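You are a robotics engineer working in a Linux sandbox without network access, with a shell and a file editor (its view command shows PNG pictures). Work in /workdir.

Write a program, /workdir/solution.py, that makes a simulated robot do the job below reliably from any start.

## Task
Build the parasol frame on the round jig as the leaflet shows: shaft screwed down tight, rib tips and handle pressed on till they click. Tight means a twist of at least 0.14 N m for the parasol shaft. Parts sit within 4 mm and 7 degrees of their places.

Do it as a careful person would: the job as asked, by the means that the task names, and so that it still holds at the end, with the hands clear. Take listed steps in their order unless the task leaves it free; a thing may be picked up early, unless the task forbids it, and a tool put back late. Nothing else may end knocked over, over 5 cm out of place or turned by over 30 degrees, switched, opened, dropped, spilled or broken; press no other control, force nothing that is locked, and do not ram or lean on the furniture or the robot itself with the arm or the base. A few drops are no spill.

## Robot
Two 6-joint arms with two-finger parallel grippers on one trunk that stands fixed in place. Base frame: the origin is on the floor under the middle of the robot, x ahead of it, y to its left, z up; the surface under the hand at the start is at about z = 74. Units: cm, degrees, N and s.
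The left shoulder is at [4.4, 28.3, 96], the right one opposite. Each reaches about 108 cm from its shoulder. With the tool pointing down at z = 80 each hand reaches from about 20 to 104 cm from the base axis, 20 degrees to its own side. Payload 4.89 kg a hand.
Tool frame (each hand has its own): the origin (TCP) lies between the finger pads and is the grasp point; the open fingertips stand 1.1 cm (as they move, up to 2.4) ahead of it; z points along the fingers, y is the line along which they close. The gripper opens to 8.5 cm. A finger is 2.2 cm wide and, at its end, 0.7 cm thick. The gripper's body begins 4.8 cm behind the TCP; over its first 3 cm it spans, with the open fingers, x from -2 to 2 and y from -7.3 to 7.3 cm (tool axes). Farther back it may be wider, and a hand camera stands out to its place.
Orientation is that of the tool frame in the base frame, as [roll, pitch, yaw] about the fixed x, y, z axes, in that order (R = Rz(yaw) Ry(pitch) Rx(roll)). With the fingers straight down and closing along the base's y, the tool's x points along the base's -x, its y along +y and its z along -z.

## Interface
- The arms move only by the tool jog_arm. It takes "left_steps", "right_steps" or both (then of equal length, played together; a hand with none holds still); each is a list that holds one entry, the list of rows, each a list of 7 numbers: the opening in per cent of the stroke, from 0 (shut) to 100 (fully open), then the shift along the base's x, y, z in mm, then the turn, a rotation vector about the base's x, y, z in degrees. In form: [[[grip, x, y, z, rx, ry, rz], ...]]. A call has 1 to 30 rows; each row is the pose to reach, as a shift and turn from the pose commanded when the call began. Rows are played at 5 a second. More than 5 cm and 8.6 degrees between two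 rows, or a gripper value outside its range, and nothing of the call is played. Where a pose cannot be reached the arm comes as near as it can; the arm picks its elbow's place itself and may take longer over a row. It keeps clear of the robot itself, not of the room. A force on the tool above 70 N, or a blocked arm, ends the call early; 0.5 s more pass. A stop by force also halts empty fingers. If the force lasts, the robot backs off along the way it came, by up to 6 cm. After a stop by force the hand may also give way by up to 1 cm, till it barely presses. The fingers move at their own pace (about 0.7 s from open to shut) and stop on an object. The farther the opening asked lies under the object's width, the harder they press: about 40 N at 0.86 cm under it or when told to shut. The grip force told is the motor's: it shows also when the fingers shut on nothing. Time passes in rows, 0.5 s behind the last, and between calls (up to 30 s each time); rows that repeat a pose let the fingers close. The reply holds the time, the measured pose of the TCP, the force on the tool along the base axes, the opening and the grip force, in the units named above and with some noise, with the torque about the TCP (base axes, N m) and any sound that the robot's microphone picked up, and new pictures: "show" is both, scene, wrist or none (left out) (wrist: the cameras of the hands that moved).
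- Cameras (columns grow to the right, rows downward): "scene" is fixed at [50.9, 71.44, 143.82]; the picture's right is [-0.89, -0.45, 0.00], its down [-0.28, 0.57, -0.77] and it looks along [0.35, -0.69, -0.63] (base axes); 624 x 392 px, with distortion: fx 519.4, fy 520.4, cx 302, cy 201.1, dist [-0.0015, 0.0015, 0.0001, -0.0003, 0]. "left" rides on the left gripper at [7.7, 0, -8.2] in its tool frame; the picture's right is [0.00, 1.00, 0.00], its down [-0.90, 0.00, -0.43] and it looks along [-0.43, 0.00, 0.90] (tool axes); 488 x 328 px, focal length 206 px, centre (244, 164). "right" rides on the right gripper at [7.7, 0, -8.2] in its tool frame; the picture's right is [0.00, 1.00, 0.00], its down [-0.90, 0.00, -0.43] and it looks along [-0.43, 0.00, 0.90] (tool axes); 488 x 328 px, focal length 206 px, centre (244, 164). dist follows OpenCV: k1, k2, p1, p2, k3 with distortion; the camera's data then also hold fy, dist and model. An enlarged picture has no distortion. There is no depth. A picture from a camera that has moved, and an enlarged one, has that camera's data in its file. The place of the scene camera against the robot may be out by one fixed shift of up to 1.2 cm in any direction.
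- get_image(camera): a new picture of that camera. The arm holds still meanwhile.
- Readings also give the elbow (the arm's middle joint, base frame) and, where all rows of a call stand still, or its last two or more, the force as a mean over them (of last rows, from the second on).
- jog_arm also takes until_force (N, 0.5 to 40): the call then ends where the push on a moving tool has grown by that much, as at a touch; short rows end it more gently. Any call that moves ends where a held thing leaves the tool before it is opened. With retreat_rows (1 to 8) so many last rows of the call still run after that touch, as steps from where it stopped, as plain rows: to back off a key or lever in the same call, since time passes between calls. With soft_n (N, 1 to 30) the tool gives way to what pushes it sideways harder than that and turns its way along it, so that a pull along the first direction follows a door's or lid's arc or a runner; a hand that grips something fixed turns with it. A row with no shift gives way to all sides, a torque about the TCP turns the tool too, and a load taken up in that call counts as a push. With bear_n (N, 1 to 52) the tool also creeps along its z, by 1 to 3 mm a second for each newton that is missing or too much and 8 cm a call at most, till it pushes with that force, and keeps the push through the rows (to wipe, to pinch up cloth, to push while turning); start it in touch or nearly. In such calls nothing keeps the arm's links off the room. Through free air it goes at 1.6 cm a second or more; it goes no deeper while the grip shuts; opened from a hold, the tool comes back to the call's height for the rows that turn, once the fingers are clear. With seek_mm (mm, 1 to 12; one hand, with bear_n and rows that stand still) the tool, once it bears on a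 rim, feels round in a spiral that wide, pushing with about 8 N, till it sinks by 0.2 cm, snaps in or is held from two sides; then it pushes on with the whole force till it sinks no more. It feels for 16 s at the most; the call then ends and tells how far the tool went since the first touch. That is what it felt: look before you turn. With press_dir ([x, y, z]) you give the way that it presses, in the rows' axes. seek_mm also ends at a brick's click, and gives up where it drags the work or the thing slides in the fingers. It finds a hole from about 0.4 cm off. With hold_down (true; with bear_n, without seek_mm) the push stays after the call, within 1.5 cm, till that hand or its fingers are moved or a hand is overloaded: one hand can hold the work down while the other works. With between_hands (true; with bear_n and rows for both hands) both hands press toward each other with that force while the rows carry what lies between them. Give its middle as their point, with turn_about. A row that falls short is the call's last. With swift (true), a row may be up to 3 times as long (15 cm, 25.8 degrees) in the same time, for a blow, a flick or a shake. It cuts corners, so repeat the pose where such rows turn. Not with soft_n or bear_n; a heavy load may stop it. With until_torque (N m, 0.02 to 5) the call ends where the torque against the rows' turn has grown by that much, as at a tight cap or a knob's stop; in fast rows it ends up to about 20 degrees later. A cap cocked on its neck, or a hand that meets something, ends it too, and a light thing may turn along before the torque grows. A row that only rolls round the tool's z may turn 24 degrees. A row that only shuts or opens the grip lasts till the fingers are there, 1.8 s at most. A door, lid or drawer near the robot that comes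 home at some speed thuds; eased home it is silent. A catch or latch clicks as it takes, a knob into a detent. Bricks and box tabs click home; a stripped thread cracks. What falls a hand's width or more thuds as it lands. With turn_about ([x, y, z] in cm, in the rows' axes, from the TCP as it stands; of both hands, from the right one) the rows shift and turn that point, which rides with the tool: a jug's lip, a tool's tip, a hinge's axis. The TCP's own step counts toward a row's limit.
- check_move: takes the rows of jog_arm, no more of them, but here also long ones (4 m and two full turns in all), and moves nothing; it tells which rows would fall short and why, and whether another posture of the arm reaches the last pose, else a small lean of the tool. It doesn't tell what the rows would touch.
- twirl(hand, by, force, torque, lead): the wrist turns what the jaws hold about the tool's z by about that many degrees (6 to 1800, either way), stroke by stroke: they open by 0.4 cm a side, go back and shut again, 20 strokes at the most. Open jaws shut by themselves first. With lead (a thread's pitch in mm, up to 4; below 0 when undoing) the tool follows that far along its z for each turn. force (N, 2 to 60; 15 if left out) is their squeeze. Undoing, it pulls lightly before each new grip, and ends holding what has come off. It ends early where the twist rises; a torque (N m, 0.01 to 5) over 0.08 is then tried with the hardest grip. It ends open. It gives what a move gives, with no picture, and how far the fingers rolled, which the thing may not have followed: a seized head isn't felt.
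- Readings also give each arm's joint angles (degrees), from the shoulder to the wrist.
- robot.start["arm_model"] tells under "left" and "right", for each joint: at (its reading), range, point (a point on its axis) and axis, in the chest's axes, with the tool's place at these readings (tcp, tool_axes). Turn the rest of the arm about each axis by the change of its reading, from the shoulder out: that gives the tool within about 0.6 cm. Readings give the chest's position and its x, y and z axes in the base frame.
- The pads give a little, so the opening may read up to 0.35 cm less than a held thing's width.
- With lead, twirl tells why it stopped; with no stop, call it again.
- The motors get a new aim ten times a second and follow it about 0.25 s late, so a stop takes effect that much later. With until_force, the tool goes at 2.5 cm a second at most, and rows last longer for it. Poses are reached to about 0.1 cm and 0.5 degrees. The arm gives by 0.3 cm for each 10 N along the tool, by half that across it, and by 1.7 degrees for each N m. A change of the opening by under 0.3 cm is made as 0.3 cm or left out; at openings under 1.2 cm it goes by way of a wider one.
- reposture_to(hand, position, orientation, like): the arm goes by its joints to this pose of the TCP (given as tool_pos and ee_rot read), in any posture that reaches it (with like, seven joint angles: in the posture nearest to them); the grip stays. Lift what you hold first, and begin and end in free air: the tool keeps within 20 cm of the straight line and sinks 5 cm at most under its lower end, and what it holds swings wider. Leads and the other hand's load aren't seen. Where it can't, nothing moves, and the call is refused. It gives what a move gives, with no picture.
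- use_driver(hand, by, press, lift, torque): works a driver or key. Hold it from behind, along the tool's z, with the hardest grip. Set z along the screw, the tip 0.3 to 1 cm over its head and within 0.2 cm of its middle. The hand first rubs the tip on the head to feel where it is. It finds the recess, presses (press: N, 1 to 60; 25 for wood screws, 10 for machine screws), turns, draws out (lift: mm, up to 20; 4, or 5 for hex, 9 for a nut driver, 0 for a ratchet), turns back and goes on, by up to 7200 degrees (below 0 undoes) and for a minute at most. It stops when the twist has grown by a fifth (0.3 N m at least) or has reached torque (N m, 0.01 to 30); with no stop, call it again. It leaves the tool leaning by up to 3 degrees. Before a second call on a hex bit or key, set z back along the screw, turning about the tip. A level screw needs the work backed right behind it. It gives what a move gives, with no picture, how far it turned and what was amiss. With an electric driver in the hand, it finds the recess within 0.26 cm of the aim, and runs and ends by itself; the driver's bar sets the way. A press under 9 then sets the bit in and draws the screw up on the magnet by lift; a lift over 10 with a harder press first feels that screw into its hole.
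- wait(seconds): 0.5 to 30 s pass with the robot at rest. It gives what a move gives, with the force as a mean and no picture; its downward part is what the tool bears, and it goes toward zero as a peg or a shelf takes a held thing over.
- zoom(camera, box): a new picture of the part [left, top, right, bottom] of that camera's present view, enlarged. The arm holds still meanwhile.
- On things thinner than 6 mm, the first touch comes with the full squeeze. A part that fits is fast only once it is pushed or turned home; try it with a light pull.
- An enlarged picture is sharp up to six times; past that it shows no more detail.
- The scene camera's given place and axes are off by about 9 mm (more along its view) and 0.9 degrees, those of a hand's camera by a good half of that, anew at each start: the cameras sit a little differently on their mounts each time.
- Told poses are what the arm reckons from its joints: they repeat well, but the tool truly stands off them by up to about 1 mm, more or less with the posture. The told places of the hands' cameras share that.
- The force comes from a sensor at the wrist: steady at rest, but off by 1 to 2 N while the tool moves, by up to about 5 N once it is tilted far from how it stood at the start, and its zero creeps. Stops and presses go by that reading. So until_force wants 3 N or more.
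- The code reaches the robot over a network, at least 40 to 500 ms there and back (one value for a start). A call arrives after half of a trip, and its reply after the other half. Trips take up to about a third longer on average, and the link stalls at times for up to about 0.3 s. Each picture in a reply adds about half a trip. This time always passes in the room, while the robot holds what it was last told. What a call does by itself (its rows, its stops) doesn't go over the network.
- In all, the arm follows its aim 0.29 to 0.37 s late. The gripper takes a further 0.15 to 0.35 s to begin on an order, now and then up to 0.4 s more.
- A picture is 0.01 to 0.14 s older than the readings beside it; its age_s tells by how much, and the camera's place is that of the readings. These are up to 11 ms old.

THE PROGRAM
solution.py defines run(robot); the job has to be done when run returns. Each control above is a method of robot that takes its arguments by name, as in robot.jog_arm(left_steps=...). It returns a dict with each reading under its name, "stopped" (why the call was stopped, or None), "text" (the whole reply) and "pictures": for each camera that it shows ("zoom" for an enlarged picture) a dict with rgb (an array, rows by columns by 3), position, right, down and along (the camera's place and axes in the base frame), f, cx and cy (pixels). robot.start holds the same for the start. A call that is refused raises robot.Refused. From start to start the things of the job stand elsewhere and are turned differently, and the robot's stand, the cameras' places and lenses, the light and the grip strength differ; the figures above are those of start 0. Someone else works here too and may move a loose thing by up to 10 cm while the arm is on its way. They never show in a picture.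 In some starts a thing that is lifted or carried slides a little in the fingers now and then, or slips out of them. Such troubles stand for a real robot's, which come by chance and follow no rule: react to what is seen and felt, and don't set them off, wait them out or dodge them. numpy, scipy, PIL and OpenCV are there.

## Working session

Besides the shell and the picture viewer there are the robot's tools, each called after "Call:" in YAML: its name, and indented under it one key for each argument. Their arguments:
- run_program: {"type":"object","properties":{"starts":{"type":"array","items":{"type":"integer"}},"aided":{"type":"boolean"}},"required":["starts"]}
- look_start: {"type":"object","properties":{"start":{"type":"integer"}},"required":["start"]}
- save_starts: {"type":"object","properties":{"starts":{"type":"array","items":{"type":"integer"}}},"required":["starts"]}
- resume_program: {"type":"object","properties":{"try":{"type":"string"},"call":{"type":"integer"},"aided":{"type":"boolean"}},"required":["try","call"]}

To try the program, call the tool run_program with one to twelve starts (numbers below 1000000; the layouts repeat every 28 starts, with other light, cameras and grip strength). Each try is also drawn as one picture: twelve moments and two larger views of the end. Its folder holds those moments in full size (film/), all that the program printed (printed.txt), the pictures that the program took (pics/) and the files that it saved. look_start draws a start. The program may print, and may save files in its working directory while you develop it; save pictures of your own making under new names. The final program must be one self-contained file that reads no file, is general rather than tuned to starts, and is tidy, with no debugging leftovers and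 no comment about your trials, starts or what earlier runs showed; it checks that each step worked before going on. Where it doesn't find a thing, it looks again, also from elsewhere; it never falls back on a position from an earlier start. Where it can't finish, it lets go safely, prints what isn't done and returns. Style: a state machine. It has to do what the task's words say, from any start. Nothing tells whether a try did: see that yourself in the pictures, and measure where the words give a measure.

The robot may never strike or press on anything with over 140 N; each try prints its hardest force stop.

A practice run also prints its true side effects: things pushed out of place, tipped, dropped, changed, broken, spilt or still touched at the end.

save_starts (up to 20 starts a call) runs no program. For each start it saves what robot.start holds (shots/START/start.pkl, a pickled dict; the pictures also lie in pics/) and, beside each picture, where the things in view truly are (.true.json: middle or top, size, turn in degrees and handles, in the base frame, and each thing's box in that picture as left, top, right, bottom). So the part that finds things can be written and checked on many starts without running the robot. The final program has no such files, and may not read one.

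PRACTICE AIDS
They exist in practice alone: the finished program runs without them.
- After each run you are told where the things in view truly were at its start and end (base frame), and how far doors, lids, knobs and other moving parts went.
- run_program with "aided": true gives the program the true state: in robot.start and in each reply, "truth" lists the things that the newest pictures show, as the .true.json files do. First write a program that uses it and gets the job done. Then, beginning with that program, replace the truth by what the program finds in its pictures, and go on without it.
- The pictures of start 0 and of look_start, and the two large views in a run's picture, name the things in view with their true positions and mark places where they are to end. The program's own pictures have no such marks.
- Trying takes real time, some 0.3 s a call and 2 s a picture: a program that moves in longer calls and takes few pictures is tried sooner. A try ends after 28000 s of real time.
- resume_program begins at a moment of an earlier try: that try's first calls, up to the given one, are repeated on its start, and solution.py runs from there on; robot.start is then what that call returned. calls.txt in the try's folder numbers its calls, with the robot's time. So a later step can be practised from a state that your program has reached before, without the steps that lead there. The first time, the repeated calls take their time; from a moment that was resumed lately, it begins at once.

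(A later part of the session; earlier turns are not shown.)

Call:
run_program:
  starts: [88,96,92,33,39,64,66,2,94,97]
  aided: true

```text
start 88: the program ran to its end; ended at 2021 s after 812 calls; force stops 0; side effects: none; picture: runs/022_start88/film.png
truly, at the start (base frame, cm): red crown middle [77.0, -16.3, 76.8], turned -26.0 degrees; parasol rib middle [93.2, 30.0, 78.2], turned -29.0 degrees; parasol rib middle [91.7, 27.2, 78.2], turned -29.0 degrees; parasol rib middle [90.3, 24.5, 78.2], turned -29.0 degrees; parasol rib middle [88.8, 21.8, 78.2], turned -29.0 degrees; parasol rib middle [87.3, 19.1, 78.2], turned -29.0 degrees; parasol rib middle [85.8, 16.3, 78.2], turned -29.0 degrees; keeper disc middle [96.1, -53.1, 74.4], turned -15.0 degrees; red runner middle [74.1, -51.9, 75.6], turned 167.0 degrees; red rib tip middle [81.4, -26.6, 75.2], turned -82.0 degrees; red rib tip middle [81.8, -29.6, 75.2], turned -82.0 degrees; red rib tip middle [82.3, -32.7, 75.2], turned -82.0 degrees; red rib tip middle [82.7, -35.8, 75.2], turned -82.0 degrees; red rib tip middle [83.2, -38.8, 75.2], turned -82.0 degrees; red rib tip middle [83.6, -41.9, 75.2], turned -82.0 degrees; parasol shaft middle [101.4, -40.5, 81.9], turned -93.0 degrees
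truly, at the end (base frame, cm): red crown middle [92.2, -4.0, 78.4], turned 24.0 degrees; parasol rib middle [92.2, -13.8, 80.7], turned -88.0 degrees; parasol rib middle [100.7, -8.9, 80.7], turned -28.0 degrees; parasol rib middle [83.7, 0.9, 80.7], turned 152.0 degrees; parasol rib middle [83.7, -8.9, 80.7], turned -148.0 degrees; parasol rib middle [98.0, 5.2, 74.9], turned 90.0 degrees; parasol rib middle [100.7, 0.9, 80.7], turned 32.0 degrees; keeper disc middle [92.1, -4.1, 79.5], turned 74.0 degrees; red runner middle [77.0, -59.5, 75.6], turned 167.0 degrees; red rib tip middle [81.4, -26.6, 75.2], turned -82.0 degrees; red rib tip middle [81.8, -29.6, 75.2], turned -82.0 degrees; red rib tip middle [82.3, -32.7, 75.2], turned -82.0 degrees; red rib tip middle [82.7, -35.8, 75.2], turned -82.0 degrees; red rib tip middle [83.2, -38.8, 75.2], turned -82.0 degrees; red rib tip middle [83.6, -41.9, 75.2], turned -82.0 degrees; parasol shaft middle [92.2, -4.0, 87.4], turned -104.0 degrees
HOVER: the right arm stopped on its way: stopped in row 2 (right hand): the force on the tool changed by as much as was asked; the commanded pose now lies on the row's line, as far along as the tool got
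HOVER: the right arm stopped on its way: stopped in row 2 (right hand): the force on the tool changed by as much as was asked; the commanded pose now lies on the row's line, as far along as the tool got
PICK: the runner is not where it was seen
PLAN: a rib is not in sight
PLAN: a rib is not in sight
PLAN: a rib is not in sight
PLAN: a rib is not in sight
PLAN: a rib is not in sight
PLAN: a rib is not in sight
PLAN: a rib is not in sight
Not done: rib, runner, handle, rib tip, rib tip, rib tip, rib tip, rib tip, rib tip
t 2021.1 calls 812 cpu 216 MB 420

start 96: the program ran to its end; ended at 2450 s after 941 calls; force stops 0; side effects: none; picture: runs/022_start96/film.png
truly, at the start (base frame, cm): red crown middle [68.1, -21.7, 76.8], turned -10.0 degrees; parasol rib middle [95.3, 33.9, 78.2], turned -31.0 degrees; parasol rib middle [93.7, 31.3, 78.2], turned -31.0 degrees; parasol rib middle [92.1, 28.6, 78.2], turned -31.0 degrees; parasol rib middle [90.5, 26.0, 78.2], turned -31.0 degrees; parasol rib middle [88.9, 23.3, 78.2], turned -31.0 degrees; parasol rib middle [87.3, 20.7, 78.2], turned -31.0 degrees; keeper disc middle [80.1, -21.4, 74.4], turned 78.0 degrees; red runner middle [82.8, -57.8, 75.6], turned -138.0 degrees; red rib tip middle [66.6, -31.7, 75.2], turned -91.0 degrees; red rib tip middle [66.6, -34.7, 75.2], turned -91.0 degrees; red rib tip middle [66.5, -37.8, 75.2], turned -91.0 degrees; red rib tip middle [66.5, -40.9, 75.2], turned -91.0 degrees; red rib tip middle [66.4, -44.0, 75.2], turned -91.0 degrees; red rib tip middle [66.4, -47.1, 75.2], turned -91.0 degrees; parasol shaft middle [88.9, -37.2, 81.9], turned -90.0 degrees
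truly, at the end (base frame, cm): red crown middle [82.2, -4.0, 78.4], turned -30.0 degrees; parasol rib middle [90.7, 0.9, 80.7], turned 30.0 degrees; parasol rib middle [73.7, -8.9, 80.7], turned -150.0 degrees; parasol rib middle [82.2, 5.8, 80.7], turned 90.0 degrees; parasol rib middle [82.2, -13.8, 80.7], turned -90.0 degrees; parasol rib middle [90.7, -8.9, 80.7], turned -30.0 degrees; parasol rib middle [73.7, 0.9, 80.7], turned 150.0 degrees; keeper disc middle [82.2, -4.0, 79.5], turned 103.0 degrees; red runner middle [82.3, -4.0, 85.5], turned 64.0 degrees; red rib tip middle [82.3, -22.5, 82.8], turned -180.0 degrees; red rib tip middle [82.2, 14.6, 82.8], turned 6.0 degrees; red rib tip middle [98.3, -13.2, 82.8], turned -114.0 degrees; red rib tip middle [98.3, 5.3, 82.8], turned -65.0 degrees; red rib tip middle [66.1, -13.2, 82.7], turned 120.0 degrees; red rib tip middle [66.1, 5.2, 82.7], turned 60.0 degrees; parasol shaft middle [82.2, -4.0, 87.4], turned -55.0 degrees
INSERT: the right arm stopped on its way: stopped in row 6 (right hand): the held thing left the tool; the commanded pose is now the measured one
PICK: the runner is not where it was seen
The parasol frame is built.
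t 2449.7 calls 941 cpu 139 MB 322

start 92: the program ran to its end; ended at 2432 s after 954 calls; force stops 0; side effects: none; picture: runs/022_start92/film.png
truly, at the start (base frame, cm): red crown middle [81.9, -21.5, 76.8], turned -141.0 degrees; parasol rib middle [88.0, 41.5, 78.2], turned -16.0 degrees; parasol rib middle [87.2, 38.5, 78.2], turned -16.0 degrees; parasol rib middle [86.3, 35.6, 78.2], turned -16.0 degrees; parasol rib middle [85.4, 32.6, 78.2], turned -16.0 degrees; parasol rib middle [84.6, 29.6, 78.2], turned -16.0 degrees; parasol rib middle [83.7, 26.6, 78.2], turned -16.0 degrees; keeper disc middle [76.7, -12.3, 74.4], turned -13.0 degrees; red runner middle [90.5, -36.6, 75.6], turned -123.0 degrees; red rib tip middle [73.0, -28.6, 75.2], turned -93.0 degrees; red rib tip middle [72.8, -31.7, 75.2], turned -93.0 degrees; red rib tip middle [72.7, -34.8, 75.2], turned -93.0 degrees; red rib tip middle [72.5, -37.9, 75.2], turned -93.0 degrees; red rib tip middle [72.4, -41.0, 75.2], turned -93.0 degrees; red rib tip middle [72.2, -44.1, 75.2], turned -93.0 degrees; parasol shaft middle [93.3, -26.5, 81.9], turned -83.0 degrees
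truly, at the end (base frame, cm): red crown middle [87.2, 1.0, 78.4], turned -150.0 degrees; parasol rib middle [87.2, -8.8, 80.7], turned -90.0 degrees; parasol rib middle [78.8, 5.9, 80.7], turned 150.0 degrees; parasol rib middle [95.7, -3.9, 80.7], turned -30.0 degrees; parasol rib middle [78.8, -3.9, 80.7], turned -149.0 degrees; parasol rib middle [95.7, 6.0, 80.7], turned 30.0 degrees; parasol rib middle [87.2, 10.8, 80.7], turned 91.0 degrees; keeper disc middle [87.2, 1.0, 79.5], turned -33.0 degrees; red runner middle [87.2, 1.0, 85.5], turned -54.0 degrees; red rib tip middle [103.3, -8.2, 82.8], turned -82.0 degrees; red rib tip middle [103.3, 10.4, 82.8], turned -118.0 degrees; red rib tip middle [87.1, 19.6, 82.8], turned -12.0 degrees; red rib tip middle [71.2, 10.3, 82.7], turned -119.0 degrees; red rib tip middle [87.3, -17.5, 82.8], turned -174.0 degrees; red rib tip middle [71.2, -8.3, 82.7], turned 88.0 degrees; parasol shaft middle [87.2, 1.0, 87.4], turned 137.0 degrees
HOVER: the right arm stopped on its way: stopped in row 3 (right hand): the force on the tool changed by as much as was asked; the commanded pose now lies on the row's line, as far along as the tool got
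INSERT: the right arm stopped on its way: stopped in row 4 (right hand): the held thing left the tool; the commanded pose is now the measured one
SET_DOWN: the rib tip has left the fingers
The parasol frame is built.
t 2432.3 calls 954 cpu 141 MB 309

start 33: the program ran to its end; ended at 2708 s after 1055 calls; force stops 0; side effects: none; picture: runs/022_start33/film.png
truly, at the start (base frame, cm): red crown middle [72.1, -56.0, 76.8], turned -95.0 degrees; parasol rib middle [71.5, 26.3, 78.2], turned 9.0 degrees; parasol rib middle [72.0, 23.2, 78.2], turned 9.0 degrees; parasol rib middle [72.5, 20.2, 78.2], turned 9.0 degrees; parasol rib middle [73.1, 17.1, 78.2], turned 9.0 degrees; parasol rib middle [73.6, 14.1, 78.2], turned 9.0 degrees; parasol rib middle [74.1, 11.0, 78.2], turned 9.0 degrees; keeper disc middle [85.3, -30.5, 74.4], turned -158.0 degrees; red runner middle [91.7, -22.6, 75.6], turned -44.0 degrees; red rib tip middle [70.3, -31.0, 75.2], turned -87.0 degrees; red rib tip middle [70.5, -34.1, 75.2], turned -87.0 degrees; red rib tip middle [70.6, -37.2, 75.2], turned -87.0 degrees; red rib tip middle [70.8, -40.3, 75.2], turned -87.0 degrees; red rib tip middle [70.9, -43.4, 75.2], turned -87.0 degrees; red rib tip middle [71.1, -46.5, 75.2], turned -87.0 degrees; parasol shaft middle [86.1, -51.3, 81.9], turned -62.0 degrees
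truly, at the end (base frame, cm): red crown middle [82.2, -9.0, 78.4], turned -30.0 degrees; parasol rib middle [82.2, 0.8, 80.7], turned 90.0 degrees; parasol rib middle [90.7, -13.9, 80.7], turned -30.0 degrees; parasol rib middle [90.7, -4.1, 80.7], turned 30.0 degrees; parasol rib middle [73.8, -13.9, 80.7], turned -150.0 degrees; parasol rib middle [73.8, -4.1, 80.7], turned 150.0 degrees; parasol rib middle [82.2, -18.8, 80.7], turned -90.0 degrees; keeper disc middle [82.2, -8.9, 79.5], turned 169.0 degrees; red runner middle [82.3, -9.0, 85.5], turned 8.0 degrees; red rib tip middle [82.1, -27.5, 82.8], turned 180.0 degrees; red rib tip middle [82.2, 9.6, 82.8], turned 0.0 degrees; red rib tip middle [98.3, 0.3, 82.8], turned 30.0 degrees; red rib tip middle [98.3, -18.3, 82.8], turned -114.0 degrees; red rib tip middle [66.2, -18.3, 82.7], turned 120.0 degrees; red rib tip middle [66.2, 0.3, 82.7], turned 60.0 degrees; parasol shaft middle [82.2, -9.0, 87.4], turned 123.0 degrees
PICK: the rib has left the fingers
PICK: the rib tip has left the fingers
PICK: the rib tip has left the fingers
The parasol frame is built.
t 2708.2 calls 1055 cpu 156 MB 323

start 39: the program ran to its end; ended at 3503 s after 1311 calls; force stops 0; side effects: pf tip2 on the floor; picture: runs/022_start39/film.png
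truly, at the start (base frame, cm): red crown middle [91.4, -31.1, 76.8], turned 86.0 degrees; parasol rib middle [83.1, 31.1, 78.2], turned -5.0 degrees; parasol rib middle [82.8, 28.0, 78.2], turned -5.0 degrees; parasol rib middle [82.6, 24.9, 78.2], turned -5.0 degrees; parasol rib middle [82.3, 21.8, 78.2], turned -5.0 degrees; parasol rib middle [82.1, 18.7, 78.2], turned -5.0 degrees; parasol rib middle [81.8, 15.6, 78.2], turned -5.0 degrees; keeper disc middle [94.4, -60.4, 74.4], turned -85.0 degrees; red runner middle [88.3, -37.7, 75.6], turned -101.0 degrees; red rib tip middle [79.8, -36.7, 75.2], turned -119.0 degrees; red rib tip middle [78.3, -39.4, 75.2], turned -119.0 degrees; red rib tip middle [76.8, -42.1, 75.2], turned -119.0 degrees; red rib tip middle [75.3, -44.8, 75.2], turned -119.0 degrees; red rib tip middle [73.7, -47.5, 75.2], turned -119.0 degrees; red rib tip middle [72.2, -50.2, 75.2], turned -119.0 degrees; parasol shaft middle [105.5, -49.9, 81.9], turned -80.0 degrees
truly, at the end (base frame, cm): red crown middle [87.2, -14.0, 78.4], turned 29.0 degrees; parasol rib middle [95.7, -18.9, 80.7], turned -29.0 degrees; parasol rib middle [87.2, -4.2, 80.7], turned 91.0 degrees; parasol rib middle [95.7, -9.1, 80.7], turned 31.0 degrees; parasol rib middle [87.2, -23.8, 80.7], turned -89.0 degrees; parasol rib middle [78.7, -9.1, 80.7], turned 150.0 degrees; parasol rib middle [78.7, -18.9, 80.7], turned -150.0 degrees; keeper disc middle [87.1, -14.0, 79.5], turned -28.0 degrees; red runner middle [87.2, -14.0, 85.5], turned -33.0 degrees; red rib tip middle [79.5, -36.5, 75.2], turned -118.0 degrees; red rib tip middle [78.1, -39.2, 75.2], turned -118.0 degrees; red rib tip middle [53.2, -20.5, 0.5], turned 106.0 degrees; red rib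 tip middle [75.2, -44.7, 75.2], turned -118.0 degrees; red rib tip middle [103.3, -23.1, 82.8], turned -107.0 degrees; red rib tip middle [103.2, -4.7, 82.7], turned -4.0 degrees; parasol shaft middle [87.2, -14.0, 87.4], turned -2.0 degrees
PICK: the crown is not where it was seen
PICK: the crown is not where it was seen
SET_DOWN: the right arm stopped on its way: stopped in row 4 (right hand): the held thing left the tool; the commanded pose is now the measured one
NUDGE: no hand reaches the rib tip
NUDGE: no hand reaches the rib tip
INSERT: the left arm stopped on its way: stopped in row 2 (left hand): the held thing left the tool; the commanded pose is now the measured one
PLAN: a rib tip is not in sight
PLAN: a rib tip is not in sight
PICK: the fingers closed to 1.66 cm on the rib tip, which is 1.0 cm wide
PICK: the rib tip is not where it was seen
NUDGE: no hand reaches the rib tip
NUDGE: no hand reaches the rib tip
NUDGE: no hand reaches the rib tip
NUDGE: no hand reaches the rib tip
Not done: rib tip, rib tip, rib tip, rib tip
t 3502.8 calls 1311 cpu 540 MB 426

start 64: the program ran to its end; ended at 2743 s after 968 calls; force stops 0; side effects: none; picture: runs/022_start64/film.png
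truly, at the start (base frame, cm): red crown middle [81.9, -21.5, 76.8], turned -141.0 degrees; parasol rib middle [88.0, 41.5, 78.2], turned -16.0 degrees; parasol rib middle [87.2, 38.5, 78.2], turned -16.0 degrees; parasol rib middle [86.3, 35.6, 78.2], turned -16.0 degrees; parasol rib middle [85.4, 32.6, 78.2], turned -16.0 degrees; parasol rib middle [84.6, 29.6, 78.2], turned -16.0 degrees; parasol rib middle [83.7, 26.6, 78.2], turned -16.0 degrees; keeper disc middle [76.7, -12.3, 74.4], turned -13.0 degrees; red runner middle [90.5, -36.6, 75.6], turned -123.0 degrees; red rib tip middle [73.0, -28.6, 75.2], turned -93.0 degrees; red rib tip middle [72.8, -31.7, 75.2], turned -93.0 degrees; red rib tip middle [72.7, -34.8, 75.2], turned -93.0 degrees; red rib tip middle [72.5, -37.9, 75.2], turned -93.0 degrees; red rib tip middle [72.4, -41.0, 75.2], turned -93.0 degrees; red rib tip middle [72.2, -44.1, 75.2], turned -93.0 degrees; parasol shaft middle [93.3, -26.5, 81.9], turned -83.0 degrees
truly, at the end (base frame, cm): red crown middle [87.2, 1.0, 78.4], turned 150.0 degrees; parasol rib middle [87.2, -8.8, 80.7], turned -90.0 degrees; parasol rib middle [78.8, 5.9, 80.7], turned 150.0 degrees; parasol rib middle [95.7, -3.9, 80.7], turned -30.0 degrees; parasol rib middle [87.2, 10.8, 80.7], turned 91.0 degrees; parasol rib middle [78.7, -3.9, 80.7], turned -150.0 degrees; parasol rib middle [95.7, 5.9, 80.7], turned 30.0 degrees; keeper disc middle [87.2, 1.0, 79.5], turned -41.0 degrees; red runner middle [87.2, 1.0, 85.5], turned -28.0 degrees; red rib tip middle [87.3, -17.6, 82.8], turned -179.0 degrees; red rib tip middle [103.3, -8.2, 82.8], turned -86.0 degrees; red rib tip middle [103.2, 10.3, 82.8], turned -72.0 degrees; red rib tip middle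 [71.1, -8.2, 82.7], turned 120.0 degrees; red rib tip middle [87.0, 19.5, 82.7], turned 1.0 degrees; red rib tip middle [71.2, 10.3, 82.7], turned 69.0 degrees; parasol shaft middle [87.2, 1.0, 87.4], turned -99.0 degrees
PICK: the rib has left the fingers
HOVER: the left arm stopped on its way: stopped in row 5 (left hand): the held thing left the tool; the commanded pose is now the measured one
PICK: the handle is not where it was seen
The parasol frame is built.
t 2742.4 calls 968 cpu 171 MB 325

start 66: the program ran to its end; ended at 2626 s after 931 calls; force stops 0; side effects: none; picture: runs/022_start66/film.png
truly, at the start (base frame, cm): red crown middle [71.7, -57.8, 76.8], turned 110.0 degrees; parasol rib middle [81.7, 33.5, 78.2], turned 24.0 degrees; parasol rib middle [83.0, 30.7, 78.2], turned 24.0 degrees; parasol rib middle [84.2, 27.9, 78.2], turned 24.0 degrees; parasol rib middle [85.5, 25.0, 78.2], turned 24.0 degrees; parasol rib middle [86.7, 22.2, 78.2], turned 24.0 degrees; parasol rib middle [88.0, 19.4, 78.2], turned 24.0 degrees; keeper disc middle [74.6, -47.9, 74.4], turned -108.0 degrees; red runner middle [101.9, -48.6, 75.6], turned 91.0 degrees; red rib tip middle [85.5, -40.4, 75.2], turned -91.0 degrees; red rib tip middle [85.5, -43.5, 75.2], turned -91.0 degrees; red rib tip middle [85.4, -46.6, 75.2], turned -91.0 degrees; red rib tip middle [85.3, -49.7, 75.2], turned -91.0 degrees; red rib tip middle [85.3, -52.8, 75.2], turned -91.0 degrees; red rib tip middle [85.2, -55.9, 75.2], turned -91.0 degrees; parasol shaft middle [106.4, -35.5, 81.9], turned -60.0 degrees
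truly, at the end (base frame, cm): red crown middle [87.2, -9.0, 78.4], turned -150.0 degrees; parasol rib middle [78.7, -13.9, 80.7], turned -150.0 degrees; parasol rib middle [87.2, 0.8, 80.7], turned 91.0 degrees; parasol rib middle [78.7, -4.1, 80.7], turned 149.0 degrees; parasol rib middle [95.8, -13.9, 80.7], turned -30.0 degrees; parasol rib middle [95.7, -4.1, 80.7], turned 30.0 degrees; parasol rib middle [87.2, -18.8, 80.7], turned -90.0 degrees; keeper disc middle [87.2, -8.9, 79.5], turned 125.0 degrees; red runner middle [87.3, -9.0, 85.5], turned -143.0 degrees; red rib tip middle [103.2, 0.4, 82.8], turned -80.0 degrees; red rib tip middle [103.4, -18.2, 82.8], turned -108.0 degrees; red rib tip middle [87.2, 9.5, 82.8], turned -5.0 degrees; red rib tip middle [87.2, -27.6, 82.8], turned -180.0 degrees; red rib tip middle [71.2, -18.3, 82.7], turned 120.0 degrees; red rib tip middle [71.1, 0.2, 82.7], turned -152.0 degrees; parasol shaft middle [87.2, -9.0, 87.4], turned 20.0 degrees
INSERT: the right arm stopped on its way: stopped in row 3 (right hand): the held thing left the tool; the commanded pose is now the measured one
SET_DOWN: the right arm stopped on its way: stopped in row 3 (right hand): the held thing left the tool; the commanded pose is now the measured one
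The parasol frame is built.
t 2625.7 calls 931 cpu 140 MB 312

start 2: the program ran to its end; ended at 2658 s after 968 calls; force stops 0; side effects: none; picture: runs/022_start2/film.png
truly, at the start (base frame, cm): red crown middle [71.6, -26.0, 76.8], turned 68.0 degrees; parasol rib middle [79.3, 31.9, 78.2], turned 23.0 degrees; parasol rib middle [80.5, 29.1, 78.2], turned 23.0 degrees; parasol rib middle [81.7, 26.2, 78.2], turned 23.0 degrees; parasol rib middle [82.9, 23.4, 78.2], turned 23.0 degrees; parasol rib middle [84.2, 20.5, 78.2], turned 23.0 degrees; parasol rib middle [85.4, 17.7, 78.2], turned 23.0 degrees; keeper disc middle [90.2, -28.2, 74.4], turned 21.0 degrees; red runner middle [86.2, -55.5, 75.6], turned -154.0 degrees; red rib tip middle [72.8, -37.6, 75.2], turned -74.0 degrees; red rib tip middle [73.6, -40.5, 75.2], turned -74.0 degrees; red rib tip middle [74.5, -43.5, 75.2], turned -74.0 degrees; red rib tip middle [75.4, -46.5, 75.2], turned -74.0 degrees; red rib tip middle [76.2, -49.5, 75.2], turned -74.0 degrees; red rib tip middle [77.1, -52.4, 75.2], turned -74.0 degrees; parasol shaft middle [96.6, -46.4, 81.9], turned -109.0 degrees
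truly, at the end (base frame, cm): red crown middle [82.2, -9.0, 78.4], turned -90.0 degrees; parasol rib middle [90.7, -13.9, 80.7], turned -30.0 degrees; parasol rib middle [73.7, -4.1, 80.7], turned 150.0 degrees; parasol rib middle [82.2, -18.8, 80.7], turned -90.0 degrees; parasol rib middle [73.8, -13.9, 80.7], turned -150.0 degrees; parasol rib middle [90.7, -4.1, 80.7], turned 30.0 degrees; parasol rib middle [82.2, 0.8, 80.7], turned 90.0 degrees; keeper disc middle [82.2, -9.0, 79.5], turned -69.0 degrees; red runner middle [82.2, -9.0, 85.5], turned -54.0 degrees; red rib tip middle [82.2, -27.6, 82.8], turned -180.0 degrees; red rib tip middle [82.1, 9.5, 82.8], turned 1.0 degrees; red rib tip middle [98.3, 0.3, 82.8], turned -71.0 degrees; red rib tip middle [98.3, -18.2, 82.8], turned -114.0 degrees; red rib tip middle [66.2, -18.3, 82.7], turned 121.0 degrees; red rib tip middle [66.2, 0.2, 82.7], turned 49.0 degrees; parasol shaft middle [82.2, -9.0, 87.4], turned -90.0 degrees
INSERT: the rib does not go in
PICK: the rib tip has left the fingers
SET_DOWN: the rib tip has left the fingers
The parasol frame is built.
t 2658.0 calls 968 cpu 150 MB 314

start 94: the program ran to its end; ended at 2593 s after 918 calls; force stops 0; side effects: none; picture: runs/022_start94/film.png
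truly, at the start (base frame, cm): red crown middle [71.7, -57.8, 76.8], turned 110.0 degrees; parasol rib middle [81.7, 33.5, 78.2], turned 24.0 degrees; parasol rib middle [83.0, 30.7, 78.2], turned 24.0 degrees; parasol rib middle [84.2, 27.9, 78.2], turned 24.0 degrees; parasol rib middle [85.5, 25.0, 78.2], turned 24.0 degrees; parasol rib middle [86.7, 22.2, 78.2], turned 24.0 degrees; parasol rib middle [88.0, 19.4, 78.2], turned 24.0 degrees; keeper disc middle [74.6, -47.9, 74.4], turned -108.0 degrees; red runner middle [101.9, -48.6, 75.6], turned 91.0 degrees; red rib tip middle [85.5, -40.4, 75.2], turned -91.0 degrees; red rib tip middle [85.5, -43.5, 75.2], turned -91.0 degrees; red rib tip middle [85.4, -46.6, 75.2], turned -91.0 degrees; red rib tip middle [85.3, -49.7, 75.2], turned -91.0 degrees; red rib tip middle [85.3, -52.8, 75.2], turned -91.0 degrees; red rib tip middle [85.2, -55.9, 75.2], turned -91.0 degrees; parasol shaft middle [106.4, -35.5, 81.9], turned -60.0 degrees
truly, at the end (base frame, cm): red crown middle [87.2, -9.0, 78.4], turned -150.0 degrees; parasol rib middle [87.2, 0.8, 80.7], turned 90.0 degrees; parasol rib middle [78.7, -13.9, 80.7], turned -150.0 degrees; parasol rib middle [78.7, -4.1, 80.7], turned 150.0 degrees; parasol rib middle [95.7, -13.9, 80.7], turned -30.0 degrees; parasol rib middle [95.7, -4.1, 80.7], turned 30.0 degrees; parasol rib middle [87.3, -18.8, 80.7], turned -90.0 degrees; keeper disc middle [87.2, -9.1, 79.5], turned 21.0 degrees; red runner middle [87.2, -9.0, 85.5], turned -141.0 degrees; red rib tip middle [103.3, 0.3, 82.8], turned -82.0 degrees; red rib tip middle [87.1, 9.5, 82.8], turned -5.0 degrees; red rib tip middle [103.3, -18.3, 82.8], turned -107.0 degrees; red rib tip middle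 [87.2, -27.6, 82.8], turned -180.0 degrees; red rib tip middle [71.1, 0.2, 82.7], turned 53.0 degrees; red rib tip middle [71.1, -18.2, 82.7], turned 120.0 degrees; parasol shaft middle [87.2, -9.0, 87.4], turned 5.0 degrees
PICK: the crown is not where it was seen
INSERT: the right arm stopped on its way: stopped in row 3 (right hand): the held thing left the tool; the commanded pose is now the measured one
The parasol frame is built.
t 2593.3 calls 918 cpu 156 MB 329

start 97: the program ran to its end; ended at 2386 s after 893 calls; force stops 0; side effects: none; picture: runs/022_start97/film.png
truly, at the start (base frame, cm): red crown middle [91.8, -29.9, 76.8], turned 100.0 degrees; parasol rib middle [83.3, 33.5, 78.2], turned -4.0 degrees; parasol rib middle [83.1, 30.4, 78.2], turned -4.0 degrees; parasol rib middle [82.9, 27.3, 78.2], turned -4.0 degrees; parasol rib middle [82.7, 24.3, 78.2], turned -4.0 degrees; parasol rib middle [82.5, 21.2, 78.2], turned -4.0 degrees; parasol rib middle [82.3, 18.1, 78.2], turned -4.0 degrees; keeper disc middle [79.6, -25.4, 74.4], turned 106.0 degrees; red runner middle [87.8, -22.9, 75.6], turned -121.0 degrees; red rib tip middle [71.8, -26.9, 75.2], turned -90.0 degrees; red rib tip middle [71.8, -30.0, 75.2], turned -90.0 degrees; red rib tip middle [71.8, -33.1, 75.2], turned -90.0 degrees; red rib tip middle [71.8, -36.2, 75.2], turned -90.0 degrees; red rib tip middle [71.9, -39.3, 75.2], turned -90.0 degrees; red rib tip middle [71.9, -42.4, 75.2], turned -90.0 degrees; parasol shaft middle [102.5, -26.0, 81.9], turned -121.0 degrees
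truly, at the end (base frame, cm): red crown middle [87.2, 1.0, 78.4], turned 150.0 degrees; parasol rib middle [95.7, -3.9, 80.7], turned -30.0 degrees; parasol rib middle [78.7, 5.9, 80.7], turned 150.0 degrees; parasol rib middle [87.2, -8.8, 80.7], turned -90.0 degrees; parasol rib middle [78.8, -3.9, 80.7], turned -150.0 degrees; parasol rib middle [87.2, 10.8, 80.7], turned 90.0 degrees; parasol rib middle [95.7, 6.0, 80.7], turned 30.0 degrees; keeper disc middle [87.3, 1.1, 79.5], turned -23.0 degrees; red runner middle [87.3, 1.0, 85.5], turned -69.0 degrees; red rib tip middle [103.2, 10.4, 82.8], turned -71.0 degrees; red rib tip middle [87.2, 19.6, 82.8], turned -12.0 degrees; red rib tip middle [103.3, -8.2, 82.8], turned -98.0 degrees; red rib tip middle [71.1, 10.2, 82.7], turned 61.0 degrees; red rib tip middle [87.2, -17.5, 82.8], turned 180.0 degrees; red rib tip middle [71.2, -8.3, 82.7], turned 120.0 degrees; parasol shaft middle [87.2, 1.0, 87.4], turned -144.0 degrees
PICK: the fingers closed to 1.68 cm on the rib tip, which is 1.0 cm wide
The parasol frame is built.
t 2385.8 calls 893 cpu 138 MB 308
```

```bash
cd /workdir && cp -r src bak/src_07 && wc -l src/*.py && ls runs | tail -15 && ls runs/022* | head -40
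```

```text
   212 src/a_geometry.py
    87 src/b_robot_model.py
    49 src/c_colours.py
   170 src/d_parts.py
   204 src/e_vision.py
   195 src/f_finding.py
   299 src/g_motion.py
    86 src/h_survey.py
   187 src/i_planning.py
   359 src/j_handling.py
   345 src/k_job.py
  2193 total
021_start91
021_start92
021_start93
021_start95
021_start96
022_start2
022_start33
022_start39
022_start64
022_start66
022_start88
022_start92
022_start94
022_start96
022_start97
runs/022_start2:
calls.txt
film
film.png
img0.bin
img1.bin
log.pkl
pics
printed.txt
solution.py
trace.txt

runs/022_start33:
calls.txt
film
film.png
img0.bin
img1.bin
log.pkl
pics
printed.txt
solution.py
trace.txt

runs/022_start39:
calls.txt
film
film.png
img0.bin
img1.bin
img2.bin
img3.bin
log.pkl
pics
printed.txt
solution.py
trace.txt

runs/022_start64:
calls.txt
```

```bash
cd /workdir && cat src/k_job.py
```

```text
# ---------------------------------------------------------------- the job

SETBACKS_PER_PART = 8
MEETING_X = 77.0


class State(Enum):
    ORIENT = auto()
    SURVEY = auto()
    MAKE_ROOM = auto()
    PLAN = auto()
    PICK = auto()
    SET_DOWN = auto()
    OFFER = auto()
    HOVER = auto()
    INSERT = auto()
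    PRESS = auto()
    CHECK = auto()
    SCREW = auto()
    TURN = auto()
    NUDGE = auto()
    RECOVER = auto()
    INSPECT = auto()
    FINISH = auto()


class Job:
    """The state machine: each state is a method that does one step and returns the next state."""

    def __init__(self, robot):
        self.cell = Cell(robot)
        self.jig = Seat(JIG)
        self.crown = Seat(CROWN, self.jig, FORKS[0] @ shift(z=1.6), 1.8, spacing=0.03, swivel=3)
        self.ribs = [Seat(RIB, self.jig, fork @ shift(RIB_PIN[0] + 0.1, 0, RIB_PIN[1]), 1.2) for fork in FORKS]
        self.shaft = Seat(SHAFT, self.crown, shift(z=4.3), 1.3, short=0.45)
        self.steps = [[self.crown], self.ribs, [Seat(KEEPER, self.crown, shift(z=3.4), 2.2)], [self.shaft],
                      [Seat(RUNNER, self.shaft, shift(z=4), 11)],
                      [Seat(HANDLE, self.shaft, shift(z=12.6), 2.4, short=0.3, push=60)],
                      [Seat(TIP, rib, RIB_END, SPIGOT, short=0.72, push=35) for rib in self.ribs]]
        self.roomy, self.tight, self.setbacks = False, False, 0
        self.viewpoints = []
        self.leg = self.part = self.lost_at = None

    def run(self):
        state = State.ORIENT
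        while state is not State.FINISH:
            try:
                state = getattr(self, state.name.lower())()
            except (Trouble, self.cell.robot.Refused) as trouble:
                print(f"{state.name}: {trouble}")
                self.setbacks += 1
                state = State.RECOVER if self.setbacks < SETBACKS_PER_PART else State.FINISH
        self.finish()

    @property
    def fitted(self):
        return [seat.part for step in self.steps for seat in step if seat.part]

    @property
    def empty_seats(self):
        """The empty seats of the first unfinished step, the farthest first."""
        seats = next((empty for step in self.steps if (empty := [seat for seat in step if not seat.part])), [])
        return sorted(seats, key=lambda seat: -apply(seat.pose, seat.kind.middle)[0])

    @property
    def loose(self):
        """The parts for the empty seats."""
        kinds = {seat.kind for seat in self.empty_seats}
        return [thing for thing in self.cell.things if thing.kind in kinds and thing not in self.fitted]

    def orient(self):
        self.jig.part = orient(self.cell, min(3 * self.setbacks, 8))
        return State.SURVEY

    def survey(self):
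        self.viewpoints = survey(self.cell, self.jig.part, self.fitted, self.viewpoints, self.empty_seats, self.lost_at)
        for rib in self.ribs:
            rib.part = rib.part if rib.part in self.cell.things else None
        for seat, part in itertools.product(self.empty_seats, self.loose):
            if seat.holds(part.pose, self.cell.clicks):
                self.accept(seat, part)
        return State.PLAN if self.roomy else State.MAKE_ROOM

    def accept(self, seat, part):
        part.pose = seat.pose @ turn(Z, heading((inv(seat.pose) @ part.pose)[:3, 0]))
        seat.part, self.setbacks = part, 0

    def make_room(self):
        """The leaflet may stand so close that the far rib tips cannot be put on; it is then slid back a little."""
        tips = np.vstack([carried(TIP, self.jig.part.pose @ rib.offset @ RIB_END @ shift(z=SPIGOT)) for rib in self.ribs])
        self.roomy = True
        for leaflet in (thing for thing in self.cell.things if thing.kind is LEAFLET):
            if gaps(leaflet.solids, tips[:, :3], tips[:, 3]).min() < 1.6 and push_back(self.cell, leaflet):
                return State.SURVEY
        return State.PLAN

    def whereabouts(self, part):
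        ways = [seat.place.way_out for seat in self.empty_seats if seat.guides(part.pose)]
        ways += [PASSING_WAY for arm in self.cell.arms if arm.load is part]
        return Place(part.pose, *ways[:1], owner=part)

    def plan(self):
        """Chooses the next part, and the arm and grasp for its next leg. Parts that lie on others go first."""
        cell = self.cell
        if self.shaft.part and not self.tight:
            return State.SCREW
        if not self.empty_seats:
            return State.FINISH
        kind, starts, goals = self.empty_seats[0].kind, [], [seat.place for seat in self.empty_seats]
        if not cell.holder:
            if len(self.loose) < (len(goals) if self.setbacks < 2 else 1):
                raise Trouble(f"a {kind.name} is not in sight")
            strays = [part for part in self.loose if part.stray]
            starts = [self.whereabouts(part) for part in strays[:1] or self.loose]
        if kind is not RIB:
            between = stopovers(cell, starts[0].owner if starts else self.part)
            legs = (Planner(cell, kind, starts, between, [goal]).first_leg for goal in goals)
            self.leg = next(filter(None, legs), None)
        elif starts:
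            self.leg = self.plan_rib(starts, goals)
        else:
            self.leg = Planner(cell, RIB, [], [], goals).first_leg
            if self.leg is None:
                return State.OFFER
        if self.leg:
            return self.delivery() if cell.holder else State.PICK
        if starts and not Planner(cell, kind, starts, [], starts).first_leg:
            self.part = starts[0].owner
            return State.NUDGE
        if starts and kind is TIP and origin(goals[0].pose)[0] > self.jig.part.middle[0] + 5:
            return State.TURN
        raise Trouble(f"no grasp brings the {kind.name} to its place")

    def plan_rib(self, starts, goals):
        """A hard seat may be reached by way of an easy one. A rib that reaches none is lifted to be passed on."""
        start, goal = hardest_pair(self.cell, RIB, starts, goals)
        spares = [Place(rib.part.pose, owner=rib.part, cost=5 * HANDLING_COST) for rib in self.ribs if rib.part]
        upright = not start.owner.stray and angle_between(start.pose[:3, 2], Z) < 20
        return (Planner(self.cell, RIB, [start] + (spares if upright else []), goals, [goal]).first_leg
                or Planner(self.cell, RIB, [start], [], [start]).first_leg)

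    def replan(self):
        self.setbacks += 0.25
        return State.PLAN if self.setbacks < SETBACKS_PER_PART else State.FINISH

    def delivery(self):
        owner = self.leg.end.owner
        return State.SET_DOWN if owner is None else State.HOVER if isinstance(owner, Seat) else State.OFFER

    def pick(self):
        """Looks at the part once more from close by, takes it and lifts it."""
        arm, grasp, start, _ = self.leg
        self.part = part = start.owner
        arm.other.park()
        arm.opening = grasp.station.width + PLAY
        arm.travel(start.pose @ grasp.pose @ shift(z=-APPROACH))
        part.pose = start.pose
        if not arm.other.load:
            view = arm.picture(close_up(part, apply(start.pose, origin(grasp.station.pose)), 7))
            guess = match(part.kind, start.pose, RESTING, [view], self.cell.scenery(part), drift=0)
            if guess.support < 0.5:
                raise Trouble(f"the {part.kind.name} is not where it was seen")
            part.pose = guess.pose
            if not within(guess.pose @ grasp.pose, start.pose @ grasp.pose, 0.5, 8):
                return self.replan()
        take(arm, part, grasp, part.pose @ grasp.pose)
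        part.stray = False
        for rib in self.ribs:
            rib.part = None if rib.part is part else rib.part
        if arm.other.load:
            let_go(arm.other)
        draw_out(arm, start.way_out)
        return self.delivery()

    def set_down(self):
        """Lowers the held part till it touches the table, and lets go."""
        arm, _, _, end = self.leg
        arm.other.park()
        arm.travel(frame(end.way_out) @ end.pose @ inv(arm.hold))
        check_hold(arm)
        target = end.pose @ inv(arm.hold)
        if not arm.line(shift(z=0.6) @ target, step=0.45, until_force=TOUCH + 1):
            arm.line(shift(z=-0.6) @ target, step=0.08, until_force=TOUCH)
        check_hold(arm)
        self.part.pose[2, 3] = end.pose[2, 3]
        let_go(arm)
        return State.PLAN

    def offer(self):
        """Holds a rib out to the other hand, which can bring it to its seat."""
        arm = self.cell.holder
        _, y, level = origin(self.jig.part.pose)
        plan_offer(arm, [MEETING_X, y / 2, level + 14], [seat.place for seat in self.empty_seats])
        arm.other.park()
        arm.park()
        inspect_hold(arm)
        self.part.stray = True
        return self.replan()

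    def hover(self):
        """Stops well above the seat with a long part, whose end sinks far if it slides, and looks at it there."""
        arm, _, _, end = self.leg
        planned = arm.hold
        above = frame(end.way_out + HOVER_HEIGHT * Z) @ end.pose @ inv(planned)
        arm.other.park()
        if self.part.kind.radius > HOVER_HEIGHT and not within(arm.pose, above, HOVER_HEIGHT + 1, 20):
            if (way := arm.way_to(above)) is not None:
                arm.follow(way)
                inspect_hold(arm)
        return State.INSERT if same_hold(arm.hold, planned) else self.replan()

    def align(self, arm, seat, trust):
        """Measures, with both hand cameras, how the part sits in the fingers and how the things that take it stand."""
        part, is_rib = arm.load, arm.load.kind is RIB
        marks = list(dict.fromkeys(mark.part for mark in (self.jig, self.crown, seat.base) if mark.part))
        points = close_up(part, origin(part.pose), 9 if is_rib else 4)
        points = np.vstack([points - depth * seat.axis for depth in (0, 1.5, 0 if is_rib else 3.5)])
        own = arm.picture(points)
        ray = unit(points.mean(0) - origin(own.pose))
        avoid = [ray, 0.7 * np.cross(ray, arm.pose[:3, 1]), 0.6 * seat.axis, is_rib * part.pose[:3, 0]]
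        other = arm.other.watch(points, self.cell.scenery(part, *marks) + grown(arm.solids, 0.15), avoid)
        measure_hold(arm, [own, other], marks, trust)

    def insert(self):
        """Brings the part before its seat and leads it in, trying a little aside if it catches."""
        arm, _, _, end = self.leg
        seat = end.owner
        spin, planned = inv(seat.pose) @ seat.kind.spun_like(seat.pose, end.pose), arm.hold
        arm.other.park()
        arm.travel(frame(end.way_out) @ end.pose @ inv(arm.hold))
        for attempt in range(7):
            check_hold(arm)
            if attempt % 3 == 0:
                self.align(arm, seat, 0.04 if attempt % 2 == 0 else -0.04)
                if not same_hold(arm.hold, planned):
                    return self.replan()
            target = seat.trial(attempt, int(self.setbacks)) @ spin @ inv(arm.hold)
            arm.settle(frame(end.way_out) @ target)
            self.cell.clicks = 0
            if feel_in(arm, seat, target):
                return State.PRESS if seat.push else State.CHECK
            draw_out(arm, end.way_out - seat.height(self.part.pose) * seat.axis)
        self.cell.mishaps.append(target)
        raise Trouble(f"the {seat.kind.name} does not go in")

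    def look(self):
        """Views of the part from where both hands are."""
        points = close_up(self.part, origin(self.part.pose), 15)
        return [arm.picture(points) for arm in self.cell.arms]

    def press(self):
        """Presses the part on. If no click is heard, it is let go only if it is seen to be home."""
        arm, _, _, end = self.leg
        press_home(arm, end.owner)
        if not self.cell.clicks:
            check_hold(arm)
            try:
                measure_hold(arm, self.look(), trust=0)
                if not end.owner.holds(self.part.pose, False):
                    raise Trouble(f"the {self.part.kind.name} has not clicked")
            except Trouble:
                draw_out(arm, end.way_out)
                raise
        return State.CHECK

    def check(self):
        """Lets go, and sees with both cameras that the part stays in its seat."""
        arm, seat, part = self.leg.arm, self.leg.end.owner, self.part
        let_go(arm)
        guess = Guess(part.kind, part.pose, (0.3, 0.3, 0.3, 1.5, 1.5, 1.5), around=self.cell.scenery(part))
        refine([guess], self.look(), 0.5, drift=0.08)
        if guess.support < 0.45 or not seat.holds(guess.pose, self.cell.clicks):
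            raise Trouble(f"the {part.kind.name} is not seen in its place")
        part.pose = guess.pose
        self.accept(seat, part)
        return State.PLAN

    def screw(self):
        run_down(self.cell, self.shaft.part)
        felt = tighten(self.cell, self.shaft.part)
        if felt < NEEDED_TWIST + 0.03:
            raise Trouble(f"the shaft took a twist of only {felt:.2f} N m")
        self.tight = True
        return State.PLAN

    def turn(self):
        """Brings a rib whose end is out of reach round to the side."""
        turn_frame(self.cell, self.shaft.part, [self.jig.part] + self.fitted)
        self.setbacks += 1
        return self.replan()

    def nudge(self):
        """Pushes a part that the fingers cannot get round, and looks for it anew."""
        if not push_free(self.cell, self.part):
            raise Trouble(f"no hand reaches the {self.part.kind.name}")
        self.setbacks += 0.5
        return State.RECOVER if self.setbacks < SETBACKS_PER_PART else State.FINISH

    def recover(self):
        """Gets the hands free. A part that is not held any more is looked for."""
        if self.part and self.part not in self.fitted:
            self.lost_at = self.part.middle
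        for arm in self.cell.arms:
            arm.offer = None
            if arm.gripping != bool(arm.load):
                arm.load = None
                arm.grip(arm.width + PLAY)
            back_off(arm)
        if self.cell.holder:
            return State.INSPECT
        return State.SURVEY if self.jig.part else State.ORIENT

    def inspect(self):
        """Finds how a part sits in the fingers after a setback. After several it is set down, to be taken anew."""
        if int(self.setbacks) == SETBACKS_PER_PART // 2 and self.plan_rest():
            return State.SET_DOWN
        inspect_hold(self.cell.holder)
        return State.PLAN

    def plan_rest(self):
        """Plans a leg that brings the held part to the bare table."""
        self.leg = Planner(self.cell, self.part.kind, [], [], stopovers(self.cell, self.part)).first_leg
        return self.leg

    def put_away(self):
        """Sets down a part that is still held: on the bare table if it can, else on what is under it."""
        if arm := self.cell.holder:
            if self.plan_rest():
                return self.set_down()
            arm.line(shift(z=self.cell.table[0][2] - origin(arm.pose)[2]) @ arm.pose, step=0.45, until_force=TOUCH)
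            let_go(arm)

    def finish(self):
        for step in (self.recover, self.put_away, self.cell.left.park, self.cell.right.park):
            try:
                step()
            except (Trouble, self.cell.robot.Refused) as trouble:
                print(trouble)
        missing = [seat.kind.name for step in self.steps for seat in step if not seat.part]
        missing += [] if self.tight else ["tightening the shaft"]
        print("Not done: " + ", ".join(missing) if missing else "The parasol frame is built.")


def run(robot):
    Job(robot).run()
```

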